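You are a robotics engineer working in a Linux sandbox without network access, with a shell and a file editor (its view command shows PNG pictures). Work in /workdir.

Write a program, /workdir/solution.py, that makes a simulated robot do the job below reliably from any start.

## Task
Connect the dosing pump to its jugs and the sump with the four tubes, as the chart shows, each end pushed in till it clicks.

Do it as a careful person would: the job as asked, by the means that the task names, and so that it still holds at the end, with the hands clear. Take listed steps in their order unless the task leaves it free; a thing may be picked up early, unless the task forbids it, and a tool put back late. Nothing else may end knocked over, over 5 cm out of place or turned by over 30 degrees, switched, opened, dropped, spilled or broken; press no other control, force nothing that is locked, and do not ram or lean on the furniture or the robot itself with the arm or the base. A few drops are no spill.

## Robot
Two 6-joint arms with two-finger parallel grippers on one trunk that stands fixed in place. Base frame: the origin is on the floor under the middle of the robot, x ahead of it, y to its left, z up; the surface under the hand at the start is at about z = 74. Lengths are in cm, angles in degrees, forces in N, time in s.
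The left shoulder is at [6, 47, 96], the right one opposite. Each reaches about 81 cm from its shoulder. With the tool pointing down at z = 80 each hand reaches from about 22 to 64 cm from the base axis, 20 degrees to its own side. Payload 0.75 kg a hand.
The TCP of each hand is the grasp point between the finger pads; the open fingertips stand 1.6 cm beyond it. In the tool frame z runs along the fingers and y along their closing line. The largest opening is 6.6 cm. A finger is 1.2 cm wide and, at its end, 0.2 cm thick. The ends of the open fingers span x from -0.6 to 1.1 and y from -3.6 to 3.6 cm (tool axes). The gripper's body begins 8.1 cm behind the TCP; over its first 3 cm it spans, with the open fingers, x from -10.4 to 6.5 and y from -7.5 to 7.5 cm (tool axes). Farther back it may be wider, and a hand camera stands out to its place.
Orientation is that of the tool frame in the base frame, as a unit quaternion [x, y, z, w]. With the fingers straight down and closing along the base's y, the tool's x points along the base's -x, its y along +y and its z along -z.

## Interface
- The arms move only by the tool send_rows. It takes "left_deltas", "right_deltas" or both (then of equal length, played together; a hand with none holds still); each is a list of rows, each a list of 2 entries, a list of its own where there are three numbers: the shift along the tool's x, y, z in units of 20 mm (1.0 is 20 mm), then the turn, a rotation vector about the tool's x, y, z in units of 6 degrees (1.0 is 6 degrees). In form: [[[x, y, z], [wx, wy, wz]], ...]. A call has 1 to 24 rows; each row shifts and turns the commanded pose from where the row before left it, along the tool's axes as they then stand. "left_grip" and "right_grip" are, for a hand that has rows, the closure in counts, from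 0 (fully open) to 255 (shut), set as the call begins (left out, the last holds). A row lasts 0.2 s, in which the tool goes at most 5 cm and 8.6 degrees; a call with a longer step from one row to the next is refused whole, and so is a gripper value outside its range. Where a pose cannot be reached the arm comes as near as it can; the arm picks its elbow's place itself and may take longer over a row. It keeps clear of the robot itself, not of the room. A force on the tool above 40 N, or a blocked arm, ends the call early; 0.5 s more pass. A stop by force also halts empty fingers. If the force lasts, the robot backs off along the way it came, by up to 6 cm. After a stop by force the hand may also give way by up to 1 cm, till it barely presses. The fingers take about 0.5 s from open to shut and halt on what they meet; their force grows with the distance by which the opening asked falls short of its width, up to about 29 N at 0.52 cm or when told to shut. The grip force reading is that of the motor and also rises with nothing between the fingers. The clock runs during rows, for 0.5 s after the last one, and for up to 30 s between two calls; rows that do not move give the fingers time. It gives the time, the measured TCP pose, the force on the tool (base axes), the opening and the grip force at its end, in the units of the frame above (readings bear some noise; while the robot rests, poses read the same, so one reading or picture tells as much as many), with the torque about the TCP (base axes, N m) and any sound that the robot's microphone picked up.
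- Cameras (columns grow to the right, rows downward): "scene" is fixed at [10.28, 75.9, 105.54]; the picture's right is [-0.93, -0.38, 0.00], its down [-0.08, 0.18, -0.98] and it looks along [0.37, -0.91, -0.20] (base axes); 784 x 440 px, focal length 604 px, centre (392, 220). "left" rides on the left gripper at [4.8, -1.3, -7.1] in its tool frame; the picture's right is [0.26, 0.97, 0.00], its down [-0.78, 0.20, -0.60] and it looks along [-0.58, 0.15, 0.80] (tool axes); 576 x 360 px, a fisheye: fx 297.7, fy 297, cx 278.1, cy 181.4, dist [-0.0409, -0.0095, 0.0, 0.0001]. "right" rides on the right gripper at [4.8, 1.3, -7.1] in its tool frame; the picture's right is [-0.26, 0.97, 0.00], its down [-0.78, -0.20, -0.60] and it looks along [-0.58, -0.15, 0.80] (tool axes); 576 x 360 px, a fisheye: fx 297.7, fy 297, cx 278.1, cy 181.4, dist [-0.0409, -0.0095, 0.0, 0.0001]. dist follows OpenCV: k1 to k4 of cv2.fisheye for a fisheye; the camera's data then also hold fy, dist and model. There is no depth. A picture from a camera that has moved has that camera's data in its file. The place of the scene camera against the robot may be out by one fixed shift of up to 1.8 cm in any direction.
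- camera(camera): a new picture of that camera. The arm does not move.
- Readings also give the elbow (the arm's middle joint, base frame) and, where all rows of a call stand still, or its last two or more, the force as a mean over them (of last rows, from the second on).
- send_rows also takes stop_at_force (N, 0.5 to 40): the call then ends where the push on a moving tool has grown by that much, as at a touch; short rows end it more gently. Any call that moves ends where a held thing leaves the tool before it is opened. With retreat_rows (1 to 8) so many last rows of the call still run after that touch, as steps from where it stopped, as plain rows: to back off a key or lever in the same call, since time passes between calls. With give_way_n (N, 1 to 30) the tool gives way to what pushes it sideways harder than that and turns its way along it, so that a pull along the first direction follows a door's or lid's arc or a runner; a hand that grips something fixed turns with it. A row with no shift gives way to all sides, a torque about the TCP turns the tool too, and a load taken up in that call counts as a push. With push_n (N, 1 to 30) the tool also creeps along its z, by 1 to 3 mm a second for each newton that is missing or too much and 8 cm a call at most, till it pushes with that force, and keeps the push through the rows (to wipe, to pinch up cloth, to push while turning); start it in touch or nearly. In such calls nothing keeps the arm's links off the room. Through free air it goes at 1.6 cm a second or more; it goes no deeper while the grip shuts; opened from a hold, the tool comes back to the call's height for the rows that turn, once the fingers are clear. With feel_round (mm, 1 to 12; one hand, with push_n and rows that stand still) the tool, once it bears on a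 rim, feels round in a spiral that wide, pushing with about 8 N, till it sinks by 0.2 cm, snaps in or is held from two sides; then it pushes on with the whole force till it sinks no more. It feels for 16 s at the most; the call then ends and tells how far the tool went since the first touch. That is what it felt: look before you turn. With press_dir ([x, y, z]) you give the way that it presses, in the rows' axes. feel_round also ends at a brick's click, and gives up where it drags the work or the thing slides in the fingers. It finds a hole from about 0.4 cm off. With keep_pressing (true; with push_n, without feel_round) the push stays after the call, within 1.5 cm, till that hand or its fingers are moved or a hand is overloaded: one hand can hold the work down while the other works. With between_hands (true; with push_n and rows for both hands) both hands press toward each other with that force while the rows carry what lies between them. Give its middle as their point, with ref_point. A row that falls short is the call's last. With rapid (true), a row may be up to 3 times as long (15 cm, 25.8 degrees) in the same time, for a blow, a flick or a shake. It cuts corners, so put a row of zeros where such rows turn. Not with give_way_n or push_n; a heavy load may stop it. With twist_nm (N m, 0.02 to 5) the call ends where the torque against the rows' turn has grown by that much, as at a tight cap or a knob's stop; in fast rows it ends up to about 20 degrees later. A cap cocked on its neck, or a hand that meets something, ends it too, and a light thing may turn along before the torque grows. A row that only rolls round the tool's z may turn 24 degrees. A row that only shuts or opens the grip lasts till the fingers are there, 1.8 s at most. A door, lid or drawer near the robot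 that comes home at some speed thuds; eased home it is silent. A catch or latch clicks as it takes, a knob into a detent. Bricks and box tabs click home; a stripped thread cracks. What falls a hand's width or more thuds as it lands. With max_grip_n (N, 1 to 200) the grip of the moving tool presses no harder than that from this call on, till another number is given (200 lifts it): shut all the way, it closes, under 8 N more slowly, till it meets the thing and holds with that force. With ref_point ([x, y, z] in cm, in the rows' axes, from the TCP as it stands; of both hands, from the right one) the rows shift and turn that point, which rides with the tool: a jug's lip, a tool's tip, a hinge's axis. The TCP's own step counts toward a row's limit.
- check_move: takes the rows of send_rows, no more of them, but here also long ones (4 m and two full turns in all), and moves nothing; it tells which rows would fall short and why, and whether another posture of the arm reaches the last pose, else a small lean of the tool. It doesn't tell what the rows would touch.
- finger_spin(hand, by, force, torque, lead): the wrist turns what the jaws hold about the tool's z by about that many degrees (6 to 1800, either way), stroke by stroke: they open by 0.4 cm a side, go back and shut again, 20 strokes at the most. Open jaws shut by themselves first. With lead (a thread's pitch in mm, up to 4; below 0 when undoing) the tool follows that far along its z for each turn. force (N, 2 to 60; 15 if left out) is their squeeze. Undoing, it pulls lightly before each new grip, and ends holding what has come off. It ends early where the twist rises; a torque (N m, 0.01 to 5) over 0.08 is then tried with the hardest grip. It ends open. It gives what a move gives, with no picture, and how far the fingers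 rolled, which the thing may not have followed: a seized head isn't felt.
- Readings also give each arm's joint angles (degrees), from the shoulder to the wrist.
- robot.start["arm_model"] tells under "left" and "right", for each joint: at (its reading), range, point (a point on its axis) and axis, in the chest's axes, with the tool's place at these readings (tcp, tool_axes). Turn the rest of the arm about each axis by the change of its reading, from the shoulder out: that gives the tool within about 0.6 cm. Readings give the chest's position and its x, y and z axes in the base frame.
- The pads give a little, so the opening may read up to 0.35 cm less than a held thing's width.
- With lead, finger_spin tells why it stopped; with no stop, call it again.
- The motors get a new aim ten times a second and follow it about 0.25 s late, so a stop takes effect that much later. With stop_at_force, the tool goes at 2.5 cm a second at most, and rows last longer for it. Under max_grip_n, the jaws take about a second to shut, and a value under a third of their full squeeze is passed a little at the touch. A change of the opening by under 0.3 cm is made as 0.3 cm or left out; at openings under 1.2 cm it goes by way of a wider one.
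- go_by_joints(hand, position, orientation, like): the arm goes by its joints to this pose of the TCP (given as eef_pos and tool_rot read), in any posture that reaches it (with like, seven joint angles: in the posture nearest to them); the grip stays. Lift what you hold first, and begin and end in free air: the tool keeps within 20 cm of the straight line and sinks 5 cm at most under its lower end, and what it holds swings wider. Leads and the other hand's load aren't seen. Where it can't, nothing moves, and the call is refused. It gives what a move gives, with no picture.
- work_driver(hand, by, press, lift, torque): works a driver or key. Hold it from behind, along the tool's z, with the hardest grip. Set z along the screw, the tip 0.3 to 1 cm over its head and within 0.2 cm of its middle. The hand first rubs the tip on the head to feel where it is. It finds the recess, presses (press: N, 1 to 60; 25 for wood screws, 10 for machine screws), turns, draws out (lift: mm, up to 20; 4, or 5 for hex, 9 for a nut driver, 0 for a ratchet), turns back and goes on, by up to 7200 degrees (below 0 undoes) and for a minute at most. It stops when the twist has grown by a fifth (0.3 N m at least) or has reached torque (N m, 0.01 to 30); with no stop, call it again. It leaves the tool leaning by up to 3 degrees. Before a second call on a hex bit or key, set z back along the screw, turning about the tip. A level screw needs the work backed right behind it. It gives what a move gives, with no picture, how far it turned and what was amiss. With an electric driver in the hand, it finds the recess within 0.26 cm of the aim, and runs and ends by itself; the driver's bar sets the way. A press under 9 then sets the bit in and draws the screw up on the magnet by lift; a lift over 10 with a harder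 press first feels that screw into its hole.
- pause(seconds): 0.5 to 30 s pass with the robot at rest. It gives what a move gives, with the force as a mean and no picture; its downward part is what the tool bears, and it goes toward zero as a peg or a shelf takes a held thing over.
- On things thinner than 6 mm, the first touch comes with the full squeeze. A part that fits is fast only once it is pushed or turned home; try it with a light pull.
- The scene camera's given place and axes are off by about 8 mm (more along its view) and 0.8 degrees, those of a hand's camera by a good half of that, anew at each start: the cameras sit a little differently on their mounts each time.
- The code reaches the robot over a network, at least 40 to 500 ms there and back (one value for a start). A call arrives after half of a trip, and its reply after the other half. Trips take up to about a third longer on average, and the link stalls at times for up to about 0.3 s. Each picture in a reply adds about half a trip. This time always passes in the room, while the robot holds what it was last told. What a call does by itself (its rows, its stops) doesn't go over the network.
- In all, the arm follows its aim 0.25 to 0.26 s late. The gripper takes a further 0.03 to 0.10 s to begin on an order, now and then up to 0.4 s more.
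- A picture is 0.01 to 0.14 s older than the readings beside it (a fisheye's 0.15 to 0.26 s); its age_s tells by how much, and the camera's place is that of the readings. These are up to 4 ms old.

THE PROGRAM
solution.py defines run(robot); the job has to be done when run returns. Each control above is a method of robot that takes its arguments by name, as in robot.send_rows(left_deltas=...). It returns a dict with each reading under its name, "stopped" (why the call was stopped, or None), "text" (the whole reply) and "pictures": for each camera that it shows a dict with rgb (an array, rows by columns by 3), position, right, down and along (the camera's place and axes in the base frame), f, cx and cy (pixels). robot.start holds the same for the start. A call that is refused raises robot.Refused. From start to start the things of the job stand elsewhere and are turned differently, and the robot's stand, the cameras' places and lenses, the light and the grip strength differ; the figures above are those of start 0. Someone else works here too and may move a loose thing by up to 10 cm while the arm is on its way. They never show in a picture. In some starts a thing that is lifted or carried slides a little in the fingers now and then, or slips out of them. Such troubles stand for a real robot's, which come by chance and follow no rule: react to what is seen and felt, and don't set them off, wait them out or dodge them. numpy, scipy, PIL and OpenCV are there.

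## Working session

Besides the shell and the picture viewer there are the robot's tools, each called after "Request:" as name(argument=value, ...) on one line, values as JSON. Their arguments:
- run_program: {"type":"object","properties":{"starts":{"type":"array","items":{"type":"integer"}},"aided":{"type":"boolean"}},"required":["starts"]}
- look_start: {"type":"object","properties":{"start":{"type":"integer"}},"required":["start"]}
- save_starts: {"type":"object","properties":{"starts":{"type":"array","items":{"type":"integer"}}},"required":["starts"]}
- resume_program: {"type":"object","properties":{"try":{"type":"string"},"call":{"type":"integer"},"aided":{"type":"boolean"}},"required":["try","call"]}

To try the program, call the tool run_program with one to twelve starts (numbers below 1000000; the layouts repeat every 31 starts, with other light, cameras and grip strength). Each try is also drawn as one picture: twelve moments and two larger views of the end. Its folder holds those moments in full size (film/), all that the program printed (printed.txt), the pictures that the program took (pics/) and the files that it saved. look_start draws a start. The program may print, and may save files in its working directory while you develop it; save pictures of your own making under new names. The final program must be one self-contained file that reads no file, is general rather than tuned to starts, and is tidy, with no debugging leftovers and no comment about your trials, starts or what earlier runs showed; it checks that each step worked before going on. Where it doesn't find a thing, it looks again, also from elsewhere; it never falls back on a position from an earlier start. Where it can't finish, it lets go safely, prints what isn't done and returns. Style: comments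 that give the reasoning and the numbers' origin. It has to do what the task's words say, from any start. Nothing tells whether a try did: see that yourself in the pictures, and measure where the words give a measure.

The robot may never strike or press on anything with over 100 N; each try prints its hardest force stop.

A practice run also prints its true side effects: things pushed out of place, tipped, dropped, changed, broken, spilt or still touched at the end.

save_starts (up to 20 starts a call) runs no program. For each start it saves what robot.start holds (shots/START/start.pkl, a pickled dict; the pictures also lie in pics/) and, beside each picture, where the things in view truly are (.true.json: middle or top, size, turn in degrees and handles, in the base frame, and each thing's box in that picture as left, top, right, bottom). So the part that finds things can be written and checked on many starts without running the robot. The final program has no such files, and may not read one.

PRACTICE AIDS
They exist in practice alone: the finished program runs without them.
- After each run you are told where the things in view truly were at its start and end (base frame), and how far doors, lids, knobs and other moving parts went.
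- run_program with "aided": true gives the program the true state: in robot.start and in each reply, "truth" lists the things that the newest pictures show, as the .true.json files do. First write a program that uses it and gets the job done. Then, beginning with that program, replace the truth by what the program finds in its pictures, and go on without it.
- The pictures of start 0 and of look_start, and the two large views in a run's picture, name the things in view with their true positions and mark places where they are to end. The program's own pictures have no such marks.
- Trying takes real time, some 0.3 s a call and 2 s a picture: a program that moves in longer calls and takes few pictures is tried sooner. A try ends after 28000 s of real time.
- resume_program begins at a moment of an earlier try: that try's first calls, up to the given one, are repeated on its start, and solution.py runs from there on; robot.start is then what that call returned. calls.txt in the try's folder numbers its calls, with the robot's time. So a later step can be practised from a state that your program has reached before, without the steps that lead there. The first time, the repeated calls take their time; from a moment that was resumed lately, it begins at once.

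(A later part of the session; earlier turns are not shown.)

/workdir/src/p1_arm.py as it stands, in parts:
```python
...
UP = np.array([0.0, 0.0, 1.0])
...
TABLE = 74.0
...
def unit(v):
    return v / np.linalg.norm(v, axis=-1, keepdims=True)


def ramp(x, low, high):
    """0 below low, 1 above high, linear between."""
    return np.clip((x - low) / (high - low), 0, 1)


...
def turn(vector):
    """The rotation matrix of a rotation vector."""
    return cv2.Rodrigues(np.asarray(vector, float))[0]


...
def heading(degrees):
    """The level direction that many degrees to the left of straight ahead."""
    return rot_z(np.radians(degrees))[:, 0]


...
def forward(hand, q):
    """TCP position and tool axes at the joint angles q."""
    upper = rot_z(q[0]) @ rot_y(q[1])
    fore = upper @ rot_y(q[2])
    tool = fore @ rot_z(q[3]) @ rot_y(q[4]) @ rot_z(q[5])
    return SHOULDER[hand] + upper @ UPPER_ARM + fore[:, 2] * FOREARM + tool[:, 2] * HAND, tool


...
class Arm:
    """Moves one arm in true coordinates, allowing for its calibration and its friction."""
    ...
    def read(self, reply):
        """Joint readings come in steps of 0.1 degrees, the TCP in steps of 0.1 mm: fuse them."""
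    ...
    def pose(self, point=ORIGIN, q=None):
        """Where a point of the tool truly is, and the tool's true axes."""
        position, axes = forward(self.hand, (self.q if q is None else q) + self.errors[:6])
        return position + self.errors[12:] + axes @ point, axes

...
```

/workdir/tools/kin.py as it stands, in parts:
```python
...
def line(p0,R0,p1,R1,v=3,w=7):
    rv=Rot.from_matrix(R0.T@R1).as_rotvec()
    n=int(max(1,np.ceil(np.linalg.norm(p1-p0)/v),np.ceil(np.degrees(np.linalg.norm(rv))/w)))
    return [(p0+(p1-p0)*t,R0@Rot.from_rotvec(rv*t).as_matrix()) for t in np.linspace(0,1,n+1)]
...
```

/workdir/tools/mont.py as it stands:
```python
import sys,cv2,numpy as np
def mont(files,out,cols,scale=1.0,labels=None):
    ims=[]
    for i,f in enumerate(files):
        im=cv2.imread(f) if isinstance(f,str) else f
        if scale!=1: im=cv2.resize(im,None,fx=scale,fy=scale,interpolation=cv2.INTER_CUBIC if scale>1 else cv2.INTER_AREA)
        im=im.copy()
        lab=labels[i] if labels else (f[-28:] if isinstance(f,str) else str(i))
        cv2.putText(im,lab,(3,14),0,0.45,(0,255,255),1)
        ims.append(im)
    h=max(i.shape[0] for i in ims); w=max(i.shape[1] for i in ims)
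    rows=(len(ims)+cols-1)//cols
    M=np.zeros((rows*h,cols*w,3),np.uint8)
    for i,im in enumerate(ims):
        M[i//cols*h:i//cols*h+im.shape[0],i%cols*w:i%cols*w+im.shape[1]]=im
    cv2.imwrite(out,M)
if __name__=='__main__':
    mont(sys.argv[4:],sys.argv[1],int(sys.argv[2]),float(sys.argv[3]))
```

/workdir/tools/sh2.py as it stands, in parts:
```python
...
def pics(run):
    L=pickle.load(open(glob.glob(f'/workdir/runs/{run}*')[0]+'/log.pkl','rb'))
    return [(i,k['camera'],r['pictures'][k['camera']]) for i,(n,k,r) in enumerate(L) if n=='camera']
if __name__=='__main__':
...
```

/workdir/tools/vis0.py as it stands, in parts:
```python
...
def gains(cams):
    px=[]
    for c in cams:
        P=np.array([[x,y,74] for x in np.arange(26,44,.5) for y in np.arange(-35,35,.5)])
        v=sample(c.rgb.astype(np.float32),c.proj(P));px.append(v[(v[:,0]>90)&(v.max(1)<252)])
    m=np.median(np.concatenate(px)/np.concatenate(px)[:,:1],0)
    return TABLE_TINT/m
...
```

View /workdir/v/a.png

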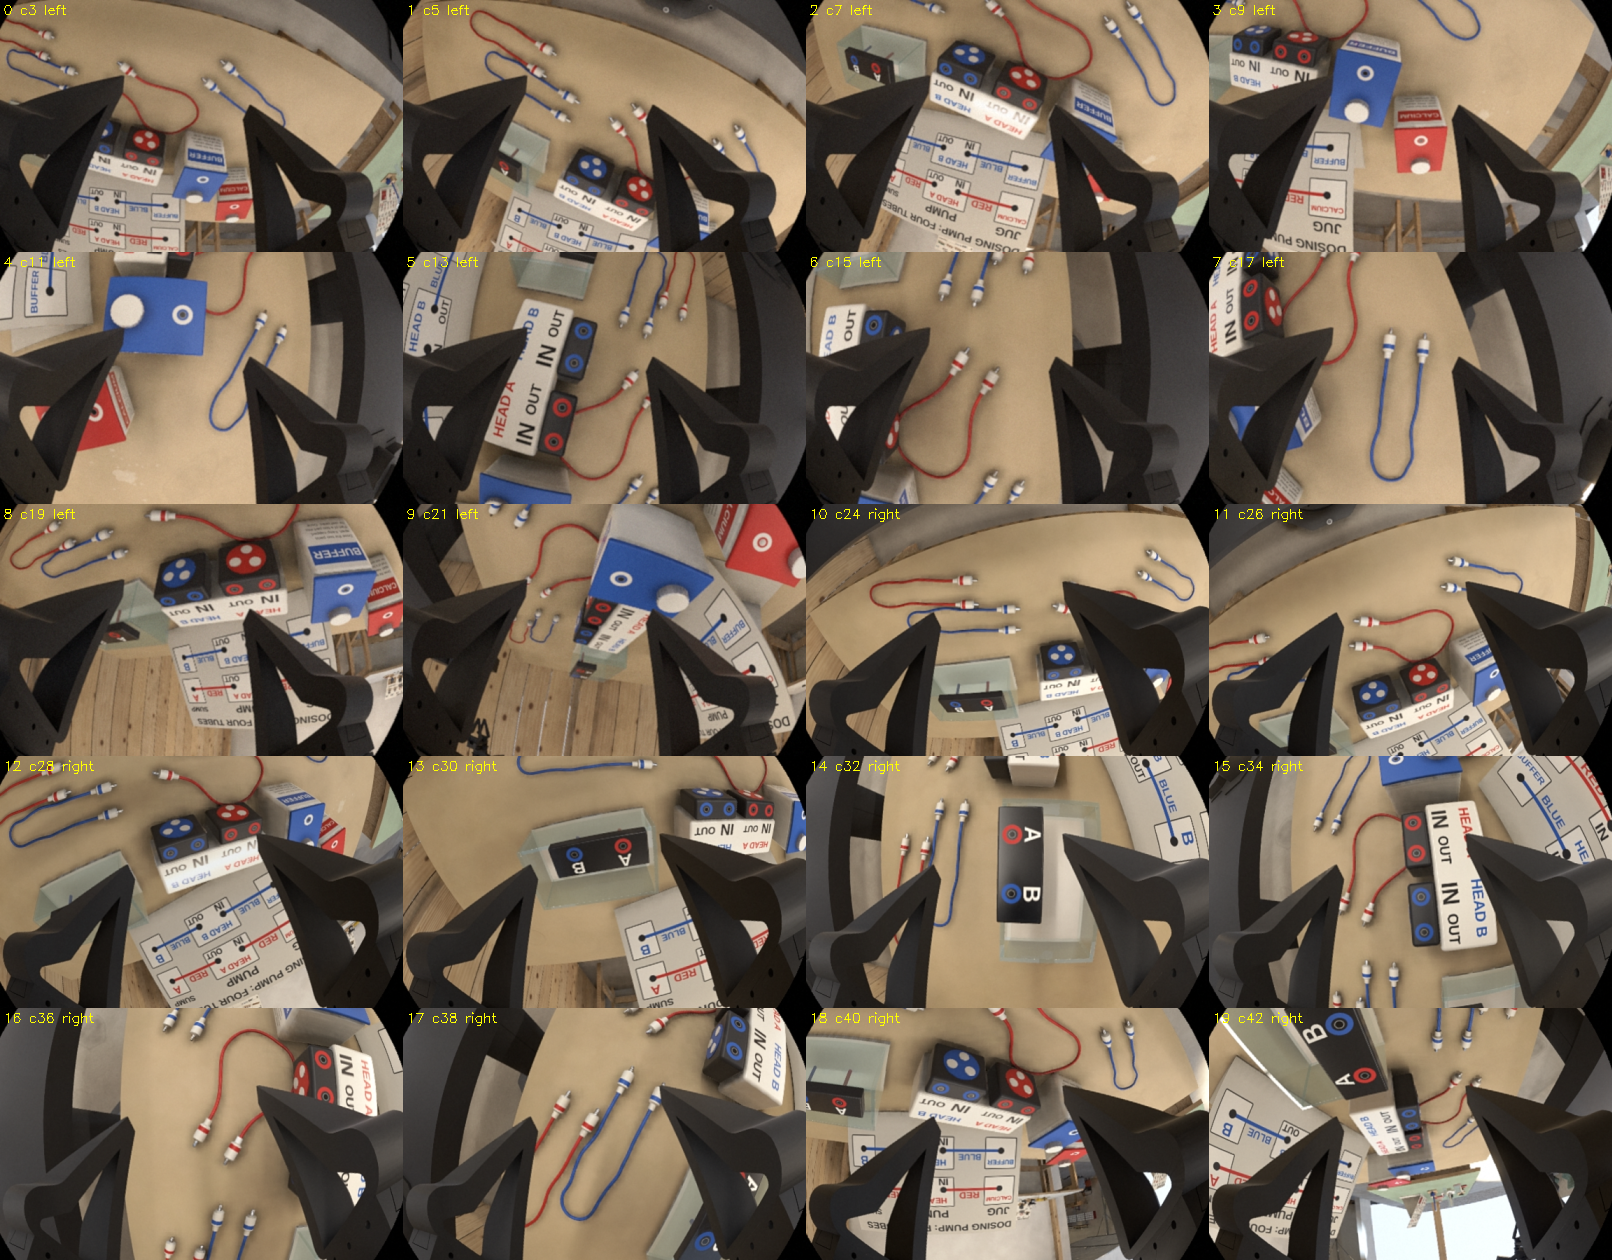

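```bash
cd /workdir; cat > src/p2_see.py <<'EOF'
from p1_arm import *  # PART

# ---------------------------------------------------------------------------------------
# Pictures
# ---------------------------------------------------------------------------------------

COLOURS = ("red", "blue")
# The table top's colour ratios in white light; they give each camera's white balance.
TABLE_TINT = np.array([1.0, 0.885, 0.735])


def sample(image, pixels):
    """Bilinear look-up of any array of pixels; zero outside the picture."""
    flat = pixels.reshape(-1, 2).astype(np.float32)
    padded = np.vstack([flat, np.zeros((-len(flat) % 512, 2), np.float32)]).reshape(-1, 512, 2)
    values = cv2.remap(image, padded, None, cv2.INTER_LINEAR)
    return values.reshape((-1,) + image.shape[2:])[:len(flat)].reshape(pixels.shape[:-1] + image.shape[2:])


class Camera:
    """A hand's fisheye camera: its lens, its nominal mount and its white balance."""

    def __init__(self, arm):
        picture = arm.robot.start["pictures"][arm.hand]
        self.arm = arm
        self.focal = np.array([picture["f"], picture["fy"]])
        self.middle = np.array([picture["cx"], picture["cy"]])
        self.distortion = np.array(picture["dist"])
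        u, _, v = np.linalg.svd(np.array([picture["right"], picture["down"], picture["along"]], float).T)
        self.mount_axes = arm.read_axes.T @ u @ v
        self.mount_position = arm.read_axes.T @ (np.array(picture["position"]) - arm.read_position)
        self.gains = None

    def mount(self):
        """The calibrated place and axes of the camera in the tool frame."""
        errors = self.arm.errors
        return self.mount_position + errors[6:9], turn(errors[9:12]) @ self.mount_axes

    def stretch(self, angle):
        return 1 + np.polyval([*self.distortion[::-1], 0], angle ** 2)

    def project(self, local):
        radius = np.hypot(local[..., 0], local[..., 1]) + 1e-12
        angle = np.arctan2(radius, local[..., 2])
        return local[..., :2] * (angle * self.stretch(angle) / radius)[..., None] * self.focal + self.middle

    def unproject(self, pixels):
        flat = (pixels - self.middle) / self.focal
        radius = np.linalg.norm(flat, axis=-1) + 1e-12
        angle = radius
        for _ in range(8):
            angle = radius / self.stretch(angle)
        return np.concatenate([flat * (np.sin(angle) / radius)[..., None], np.cos(angle)[..., None]], -1)

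    def look(self):
        return View(self, self.arm.robot.camera(camera=self.arm.hand)["pictures"][self.arm.hand]["rgb"])


class View:
    """One picture, the pose it was taken from, and maps of what its pixels look like."""

    def __init__(self, camera, rgb):
        self.camera, self.q = camera, camera.arm.q.copy()
        self.place()
        if camera.gains is None:
            # The strip between the robot and the things is mostly bare table.
            strip = np.array([[x, y, TABLE] for x in np.arange(26, 42, 0.5) for y in np.arange(-35, 35, 0.5)])
            seen = sample(rgb.astype(np.float32), self.project(strip))
            seen = seen[(seen[:, 0] > 90) & (seen.max(1) < 252)]
            camera.gains = TABLE_TINT / np.median(seen / seen[:, :1], 0) if len(seen) else np.ones(3)
        self.image = cv2.GaussianBlur(rgb.astype(np.float32), (0, 0), 0.6) * camera.gains.astype(np.float32)
        red, green, blue = np.moveaxis(self.image, -1, 0)
        self.tint = {"red": red - green, "blue": blue - red}
        self.coloured = {"red": ramp((red - green) / (red + 20), 0.2, 0.45),
                         "blue": ramp((blue - red) / (blue + 20), 0.08, 0.33)}
        self.white = ramp(blue / (red + 1), 0.78, 0.9) * ramp(green, 55, 90) * (1 - self.coloured["blue"])
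        self.pale = self.image.min(2)

    def place(self):
        position, axes = self.camera.mount()
        self.centre, self.tool = self.camera.arm.pose(position, self.q)
        self.axes = self.tool @ axes

    def project(self, points):
        return self.camera.project((points - self.centre) @ self.axes)

    def rays(self, pixels):
        return self.camera.unproject(pixels) @ self.axes.T

    def on_plane(self, pixels, height):
        rays = self.rays(pixels)
        return self.centre + rays * ((height - self.centre[2]) / rays[..., 2])[..., None]

    def slopes(self, points):
        """Pixels per cm along x, y and z at these points."""
        pixels = self.project(points)
        return np.stack([(self.project(points + e * 0.01) - pixels) * 100 for e in np.eye(3)], -1)

    def normals(self, points, tangents, outward):
        """Picture directions square to the tangents of an edge, on its outward side."""
        slopes = self.slopes(points)
        normals = unit(np.einsum("nij,nj->ni", slopes, tangents)[:, ::-1] * [1, -1])
        return normals * np.sign(np.einsum("ni,nij,nj->n", normals, slopes, outward))[:, None], slopes


def find_edges(image, pixels, normals, reach):
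    """How far along each normal the image falls most steeply, and how steeply. In a colour
    image any change counts."""
    steps = np.arange(-np.ceil(reach) - 1, np.ceil(reach) + 1.01, 0.5)
    profile = sample(image, pixels[:, None] + steps[:, None] * normals[:, None])
    fall, steps = profile[:, :-2] - profile[:, 2:], steps[1:-1]
    if image.ndim == 3:
        fall = np.linalg.norm(fall, axis=-1) / np.sqrt(3)
    index = np.argmax(fall * np.exp(-0.5 * (steps / (1.2 * reach)) ** 2), 1).clip(1, len(steps) - 2)
    before, peak, after = (fall[np.arange(len(index)), index + k] for k in (-1, 0, 1))
    between = np.clip(0.5 * (before - after) / np.minimum(before - 2 * peak + after, -1e-6), -1, 1)
    inside = ((pixels > 3) & (pixels < np.array(image.shape[1::-1]) - 4)).all(1)
    return steps[index] + 0.5 * between, peak * inside


def robust_step(slopes, misses, weights, prior_slopes, prior_misses, scale):
    """A least-squares step in which misses far beyond scale count for little."""
    step = np.zeros(slopes.shape[1])
    for _ in range(5):
        w = weights / (1 + ((misses - slopes @ step) / scale) ** 2)
        step = np.linalg.solve(slopes.T @ (slopes * w[:, None]) + prior_slopes.T @ prior_slopes,
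                               slopes.T @ (w * misses) + prior_slopes.T @ prior_misses)
    return step


# ---------------------------------------------------------------------------------------
# Ports: flat rings round a hole, white on a jug's coloured lid, else coloured on black
# ---------------------------------------------------------------------------------------

RING_OUTER, RING_INNER = 1.1, 0.58
JUG_TOP, PUMP_TOP, SUMP_TOP = 84.5, 81.9, 84.55


def fit_ring(views, colour, on_jug, centre, spread, reaches=(3, 2, 1.5, 1.5)):
    """Fits both edges of a ring in one or more views; spread is how far the centre may move
    along x, y and z. Returns the centre and the share of edge points that agree."""
    angles = np.linspace(0, 2 * np.pi, 48, endpoint=False)
    radial = np.tile(np.column_stack([np.cos(angles), np.sin(angles), 0 * angles]), (2, 1))
    radii, outward = np.repeat([RING_OUTER, RING_INNER], 48), np.repeat([1, -1], 48)
    prior = np.diag(1 / np.r_[spread, 0.3])
    # The unknowns: the centre's shift and how many pixels blur widens the ring by.
    state = np.zeros(4)
    for reach in reaches:
        rows, misses, weights = [], [], []
        points = centre + state[:3] + radial * radii[:, None]
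        for view in views:
            normals, slopes = view.normals(points, np.cross(UP, radial), radial * outward[:, None])
            offset, steepness = find_edges(view.tint[colour] * (-1 if on_jug else 1), view.project(points),
                                           normals, reach)
            rows.append(np.column_stack([np.einsum("ni,nij->nj", normals, slopes), np.ones(96)]))
            misses.append(offset - state[3])
            weights.append(ramp(steepness / max(np.percentile(steepness, 80), 4), 0.2, 0.6))
        rows, misses, weights = map(np.concatenate, (rows, misses, weights))
        step = robust_step(rows, misses, weights / 0.6 ** 2, prior, -prior @ state, 0.3 * reach)
        state += step
    return centre + state[:3], np.mean((weights > 0.5) & (abs(misses - rows @ step) < 0.6))


def find_rings(view, low=(33, -56), high=(72, 50)):
    """All rings between two corners, as (colour, on a jug, centre). The picture is flattened
    onto a plane between the heights of the ports and matched against a ring."""
    scale, height = 8, (PUMP_TOP + JUG_TOP) / 2
    x, y = np.meshgrid(*(np.arange(a, b, 1 / scale) for a, b in zip(low, high)), indexing="ij")
    plane = np.stack([x, y, np.full_like(x, height)], -1)
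    pixels = view.project(plane).astype(np.float32)
    # Seen flatter than 20 degrees or from over 45 cm, a ring is only a few pixels thick.
    distance = np.linalg.norm(plane - view.centre, axis=-1)
    usable = (view.centre[2] - height > 0.34 * distance) & (distance < 45)
    radius = np.hypot(*np.mgrid[-12:13, -12:13]) / scale
    disc, ring = radius <= 1.5, (radius >= RING_INNER) & (radius <= RING_OUTER)
    around, core = disc & (radius > 1.27), (radius > 0.7) & (radius < 1.0)

    def mean(image, mask):
        return cv2.filter2D(image, -1, (mask / mask.sum()).astype(np.float32))

    light = cv2.remap(view.image.max(2), pixels, None, cv2.INTER_LINEAR)
    pale = cv2.remap(view.pale, pixels, None, cv2.INTER_LINEAR)
    looks_right = {True: mean(pale, core) > 1.3 * np.maximum(mean(pale, around), mean(pale, radius < 0.45)),
                   False: mean(light, around) < 1.1 * mean(light, core)}
    found = []
    for colour in COLOURS:
        tint = cv2.remap(np.maximum(view.tint[colour], 0), pixels, None, cv2.INTER_LINEAR)
        deviation = np.sqrt(np.maximum(mean(tint ** 2, disc) - mean(tint, disc) ** 2, 0) + 9)
        for on_jug in (True, False):
            pattern = ~ring & (radius > 0.4) if on_jug else ring
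            pattern = cv2.GaussianBlur(pattern.astype(np.float32), (0, 0), 1.1)
            pattern = (pattern - pattern[disc].mean()) * disc / pattern[disc].std() / disc.sum()
            score = cv2.filter2D(tint, -1, pattern) / deviation * usable * looks_right[on_jug]
            for i, j in zip(*np.nonzero((score > 0.55) & (score >= cv2.dilate(score, np.ones((13, 13)))))):
                centre, share = fit_ring([view], colour, on_jug, plane[i, j], (3, 3, 3))
                if share > 0.6:
                    found.append((colour, on_jug, centre))
    return found


# ---------------------------------------------------------------------------------------
# Plugs: a metal pin, a white body with a coloured band, a white tail and the tube
# ---------------------------------------------------------------------------------------

# Places along the plug's axis from the middle of its band, and radii, measured in close-ups.
PIN_TIP, BODY_FRONT, BAND_HALF, TAIL_END = 2.7, 1.75, 0.28, -1.5
BODY_RADIUS, TAIL_RADIUS, PIN_RADIUS = 0.75, 0.35, 0.225


class Plug:
    """A plug's colour, the middle of its band and the way its pin points."""

    def __init__(self, colour, centre, axis, score=1.0):
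        self.colour, self.centre, self.axis, self.score = colour, centre, axis, score

    def at(self, along):
        return self.centre + self.axis * along

    def moved(self, position, axes):
        return Plug(self.colour, position + axes @ self.centre, axes @ self.axis, self.score)


def rest_height(dip):
    """The band's height over the table when the plug dips by this angle, on its body or pin."""
    return max(BODY_RADIUS * np.cos(dip) + (BODY_FRONT - 0.15) * np.sin(dip),
               PIN_RADIUS + (PIN_TIP - PIN_RADIUS) * np.sin(dip))


def find_plugs(view, colour, dips=(0,), floor=TABLE, near=None, least=0.4):
    """Plugs resting on a floor, best first. Each coloured pixel beside a white one is tried as
    the band, with every heading and dip (degrees), against the look of a plug."""
    coloured = view.coloured[colour]
    rows, columns = np.nonzero((coloured > 0.35) & (cv2.dilate(view.white, np.ones((15, 15))) > 0.6))
    pixels = np.column_stack([columns, rows]).astype(float)
    pixels = pixels[view.rays(pixels)[:, 2] < -0.4]
    spots = view.on_plane(pixels, floor + 1.4)
    keep = (spots[:, 0] > 15) & (spots[:, 0] < 75) & (abs(spots[:, 1]) < 60)
    if near is not None:
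        keep &= np.linalg.norm((spots - near[0])[:, :2], axis=1) < near[1]
    if not keep.any():
        return []
    pixels = pixels[keep][np.unique(np.round(spots[keep, :2] / 0.17), axis=0, return_index=True)[1]]

    def patch(places, angles, radius):
        return [(s, radius * np.sin(np.radians(a)), radius * np.cos(np.radians(a)) - BODY_RADIUS)
                for s in places for a in angles]

    parts = [patch([0], [-45, -20, 0, 20, 45], 0.75), patch([0.7, 1.05, 1.4], [-40, 0, 40], 0.75),
             patch([-0.5], [-25, 0, 25], 0.68) + patch([-1.05], [0], 0.35), patch([-1.9, -2.3], [0], 0.2),
             patch([0, 0.6, 1.2], [-90, 90], 1.15)]
    ends, template = np.cumsum([len(part) for part in parts])[:-1], np.concatenate(parts)
    looks = np.dstack([coloured, view.white]).astype(np.float32)
    best = [(0.0, None, None)] * len(pixels)
    for dip in np.radians(dips):
        height = floor + rest_height(dip)
        spots = view.on_plane(pixels, height + 0.6)
        toward, slopes = unit(view.centre - spots), view.slopes(spots)
        for angle in range(0, 360, 10):
            axis = heading(angle) * np.cos(dip) - UP * np.sin(dip)
            facing = unit(toward - np.outer(toward @ axis, axis))
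            frame = slopes @ np.stack([np.broadcast_to(axis, facing.shape), np.cross(axis, facing), facing], -1)
            seen = sample(looks, pixels[:, None] + template @ frame.transpose(0, 2, 1))
            band, body, tail, tube, beside = (part.mean(1) for part in np.split(seen, ends, 1))
            score = (band[:, 0] * body[:, 1] ** 1.5 * (0.25 + 0.75 * tail[:, 1]) * (1 - tail[:, 0])
                     * (0.4 + 0.6 * tube[:, 0]) * (1 - 0.8 * beside.sum(1).clip(0, 1)))
            for i in np.nonzero(score > least)[0]:
                if score[i] > best[i][0]:
                    ray = spots[i] - BODY_RADIUS * facing[i] - view.centre
                    best[i] = score[i], view.centre + ray * (height - view.centre[2]) / ray[2], axis
    plugs = []
    for score, centre, axis in sorted((b for b in best if b[0]), key=lambda b: -b[0]):
        if all(np.linalg.norm(view.project(centre) - view.project(p.centre))
               > 1.2 * view.camera.focal[0] / np.linalg.norm(centre - view.centre) for p in plugs):
            plugs.append(Plug(colour, centre, axis, score))
    return plugs


def plug_edges(view, plug):
    """The plug's edges as a view sees them: for each kind the map that falls across them,
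    their points, tangents and outward directions."""
    axis, toward = plug.axis, view.centre - plug.centre
    level = toward - (toward @ axis) * axis
    facing = unit(level)
    side = np.cross(axis, facing)

    def arcs(along, radius, span, count, sense):
        angles = np.radians(np.linspace(-span, span, count))[:, None]
        return (plug.at(along) + radius * (facing * np.cos(angles) + side * np.sin(angles)),
                side * np.cos(angles) - facing * np.sin(angles), np.tile(axis * sense, (count, 1)))

    def flanks(first, last, radius, count):
        cosine = radius / np.linalg.norm(level)
        sense = np.repeat([1, -1], count)[:, None]
        along = np.tile(np.linspace(first, last, count), 2)[:, None]
        return (plug.at(along) + radius * (facing * cosine + side * sense * np.sqrt(1 - cosine ** 2)),
                np.tile(axis, (2 * count, 1)), side * sense)

    ball = plug.at(PIN_TIP - PIN_RADIUS)
    sight = unit(view.centre - ball)
    ahead = unit(axis - (axis @ sight) * sight)
    angles = np.radians([-40, -20, 0, 20, 40])[:, None]
    rim = ahead * np.cos(angles) + np.cross(sight, ahead) * np.sin(angles)
    tint = view.tint[plug.colour]
    return [(tint, *arcs(BAND_HALF, BODY_RADIUS, 60, 11, 1)),
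            (tint, *arcs(-BAND_HALF, BODY_RADIUS, 60, 11, -1)),
            (tint, *flanks(-0.15, 0.15, BODY_RADIUS, 3)),
            (view.pale, *flanks(0.45, 1.45, BODY_RADIUS, 9)),
            (tint, *arcs(TAIL_END, TAIL_RADIUS, 22, 4, 1)),
            (view.image, *flanks(-1.35, -1.0, TAIL_RADIUS, 4)),
            (view.image, *flanks(2.05, 2.4, PIN_RADIUS, 4)),
            (view.image, ball + PIN_RADIUS * rim, np.cross(sight, rim), rim)]


def fit_plug(views, plug, up, spread, reaches=(4, 3, 2, 1.5, 1.5)):
    """Fits a plug's edges in one or more views. spread says how far it may shift (cm) along
    its axis, sideways and along `up`, and swing (degrees) sideways and along `up`. The score
    of the result is the share of edge points that agree."""
    sideways = unit(np.cross(up, plug.axis))
    frame = np.column_stack([plug.axis, sideways, np.cross(plug.axis, sideways)])
    prior = np.diag(1 / np.r_[spread[:3], np.radians(spread[3:]), 0.3, 0.3])
    # The unknowns: shift, swing, and how many pixels blur widens the band and the body by.
    state = np.zeros(7)

    def fitted():
        return Plug(plug.colour, plug.centre + frame @ state[:3], unit(frame @ np.r_[1, state[3:5]]))

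    for reach in reaches:
        rows, misses, weights, now = [], [], [], fitted()
        for view in views:
            for kind, (image, points, tangents, outward) in enumerate(plug_edges(view, now)):
                normals, slopes = view.normals(points, tangents, outward)
                offset, steepness = find_edges(image, view.project(points), normals, reach)
                shift = np.einsum("ni,nij->nj", normals, slopes)
                swing = np.cross(points - now.centre, shift) @ np.column_stack([frame[:, 2], -frame[:, 1]])
                blur = np.tile([image is view.tint[plug.colour], image is view.pale], (len(points), 1))
                rows.append(np.column_stack([shift @ frame, swing, blur]))
                misses.append(offset - blur @ state[5:])
                weights.append(ramp(steepness, 2, 8))
        rows, misses, weights = map(np.concatenate, (rows, misses, weights))
        step = robust_step(rows, misses, weights / 0.7 ** 2, prior, -prior @ state, 0.35 * reach)
        state += step
    result = fitted()
    result.score = np.mean((weights > 0.5) & (abs(misses - rows @ step) < 0.9))
    return result


EOF
cat > tools/off.py <<'EOF'
import sys,pickle,glob;sys.path.insert(0,'/workdir/src');sys.path.insert(0,'/workdir/tools')
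import numpy as np
np.set_printoptions(precision=2,suppress=True,linewidth=200)
class Stub:
    def __init__(s,start): s.start=start
def load(run,M):
    L=pickle.load(open(glob.glob(f'/workdir/runs/{run}*')[0]+'/log.pkl','rb'))
    rb=Stub(L[0][2]);A={h:M.Arm(rb,h) for h in M.SIDE};C={h:M.Camera(A[h]) for h in A};V=[];T={}
    for i,(n,k,r) in enumerate(L):
        if n=='camera':
            h=k['camera']
            if h=='scene': continue
            v=M.View(C[h],r['pictures'][h]['rgb']);v.rgb=r['pictures'][h]['rgb'];v.call=i;v.truth=r.get('truth');V.append(v)
        elif 'left_eef_pos' in r:
            for h in A: A[h].read(r)
        for t in r.get('truth') or []: T.setdefault((t['name'],tuple(t['centre'])),t)
    return A,C,V,list(T.values())
def ports(T):
    P={}
    for t in T:
        n=t['name'];c=np.array(t['centre'])
        if 'yaw' not in t: continue
        a=np.radians(t['yaw']+90);f=lambda x,y,z:np.array([c[0]+x*np.cos(a)-y*np.sin(a),c[1]+x*np.sin(a)+y*np.cos(a),z])
        if 'jug' in n: P[n[:3]]=f(-3,0,84.5)
        if 'pump' in n: P.update(Ai=f(-3.6,6.9,81.9),Ao=f(-3.6,2.7,81.9),Bi=f(-3.6,-2.7,81.9),Bo=f(-3.6,-6.9,81.9))
        if 'sump' in n: P.update(SA=f(-4.5,5.2,84.55),SB=f(-4.5,-1.2,84.55))
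    return P
EOF
cat > tools/t7.py <<'EOF'
from off import *
import p2_see as M,cv2,time
from mont import mont
A,C,V,T=load(sys.argv[1],M);ims=[]
for v in V:
    im=v.rgb[...,::-1].copy();t=time.time();R=M.find_rings(v);t1=time.time()
    for col,j,c in R: cv2.circle(im,tuple(map(int,v.project(c))),14,(0,255,255) if j else (0,255,0),2)
    o=[]
    for col in M.COLOURS:
        for p in M.find_plugs(v,col):
            f=M.fit_plug([v],p,M.UP,(1,1,.01,15,1),(2,1.5,1.5));o.append('%.2f/%.2f'%(p.score,f.score))
            cv2.line(im,tuple(map(int,v.project(f.at(-1.5)))),tuple(map(int,v.project(f.at(4)))),(255,0,255),2)
    print(len(R),o,'%.2f %.2f'%(t1-t,time.time()-t1));ims.append(im)
mont(ims,'v/a.png',4,.7)
EOF
PYTHONPATH=tools python3 tools/t7.py 018_start32
```

```text
Traceback (most recent call last):
  File "/workdir/tools/t7.py", line 2, in <module>
    import p2_see as M,cv2,time
  File "/workdir/src/p2_see.py", line 1, in <module>
    from p1_arm import *  # PART
    ^^^^^^^^^^^^^^^^^^^^
  File "/workdir/src/p1_arm.py", line 1, in <module>
    import cv2
ModuleNotFoundError: No module named 'cv2'
```

View /workdir/v/a.png

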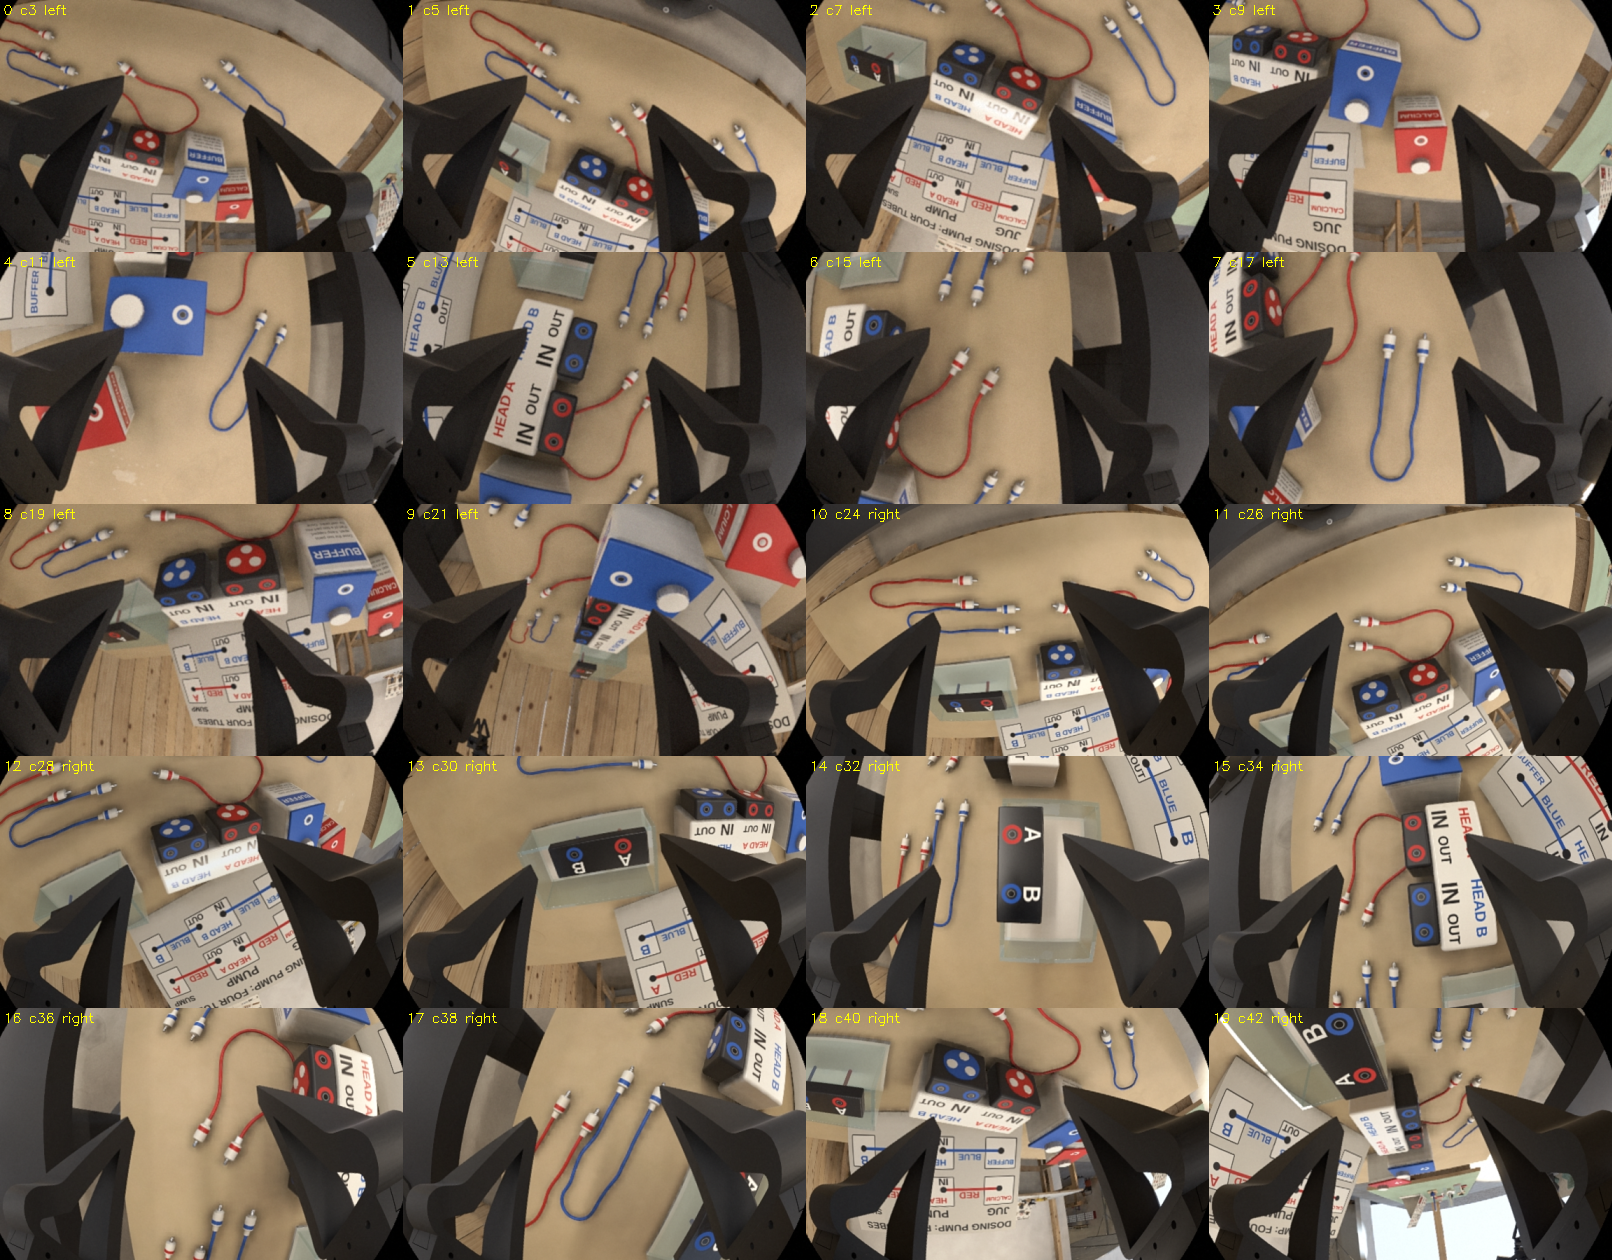

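```bash
cd /workdir; python3 tools/t7.py 018_start32
```

```text
2 ['0.93/0.86', '0.80/0.83', '0.62/0.87', '0.57/0.85', '0.95/0.85'] 0.20 0.23
4 ['0.93/0.83', '0.86/0.83', '0.71/0.80', '1.00/0.94', '0.97/0.92', '0.83/0.94', '0.81/0.92'] 0.18 0.22
5 ['1.00/0.89', '0.91/0.90', '0.97/0.79', '0.86/0.85', '0.85/0.82'] 0.17 0.26
7 ['0.80/0.83', '0.54/0.75', '0.51/0.85'] 0.18 0.35
3 ['0.65/0.73', '0.40/0.61', '0.50/0.68', '0.42/0.27'] 0.17 0.24
5 ['0.89/0.92', '0.60/0.73', '0.57/0.66', '0.47/0.61', '0.92/0.70', '0.82/0.68', '0.82/0.83', '0.74/0.69'] 0.20 0.21
3 ['0.99/0.89', '0.77/0.77', '0.72/0.75', '1.00/0.87', '0.91/0.86', '0.90/0.77', '0.88/0.80'] 0.18 0.16
2 ['0.89/0.80', '0.59/0.73', '0.68/0.69', '0.55/0.72'] 0.17 0.15
4 ['0.97/0.83', '0.94/0.86', '0.41/0.76', '0.85/0.80', '0.76/0.66', '0.43/0.38'] 0.18 0.29
4 ['0.43/0.63'] 0.18 0.30
4 ['0.93/0.90', '0.84/0.90', '0.99/0.90', '0.92/0.92', '0.89/0.90'] 0.19 0.20
4 ['0.87/0.87', '0.82/0.92', '0.98/0.90', '0.96/0.97'] 0.19 0.23
3 ['0.92/0.96', '0.90/0.89', '0.89/0.92', '0.88/0.90', '0.97/0.86', '0.96/0.93'] 0.18 0.33
6 ['0.66/0.89', '0.95/0.92', '0.92/0.89'] 0.19 0.18
2 ['0.90/0.94', '0.63/0.85', '0.93/0.93', '0.84/0.87', '0.58/0.77'] 0.18 0.12
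4 ['0.95/0.92', '0.69/0.80', '0.95/0.92', '0.90/0.89', '0.80/0.99', '0.44/0.82'] 0.17 0.18
1 ['0.99/0.87', '1.00/0.89', '0.99/0.92', '0.98/0.93', '0.80/0.86'] 0.17 0.13
2 ['0.99/0.83', '0.90/0.89', '0.93/0.76', '0.57/0.79'] 0.17 0.15
6 ['0.95/0.85', '0.82/0.87', '0.98/0.89', '0.97/0.86'] 0.18 0.23
5 ['0.47/0.72'] 0.18 0.08
```

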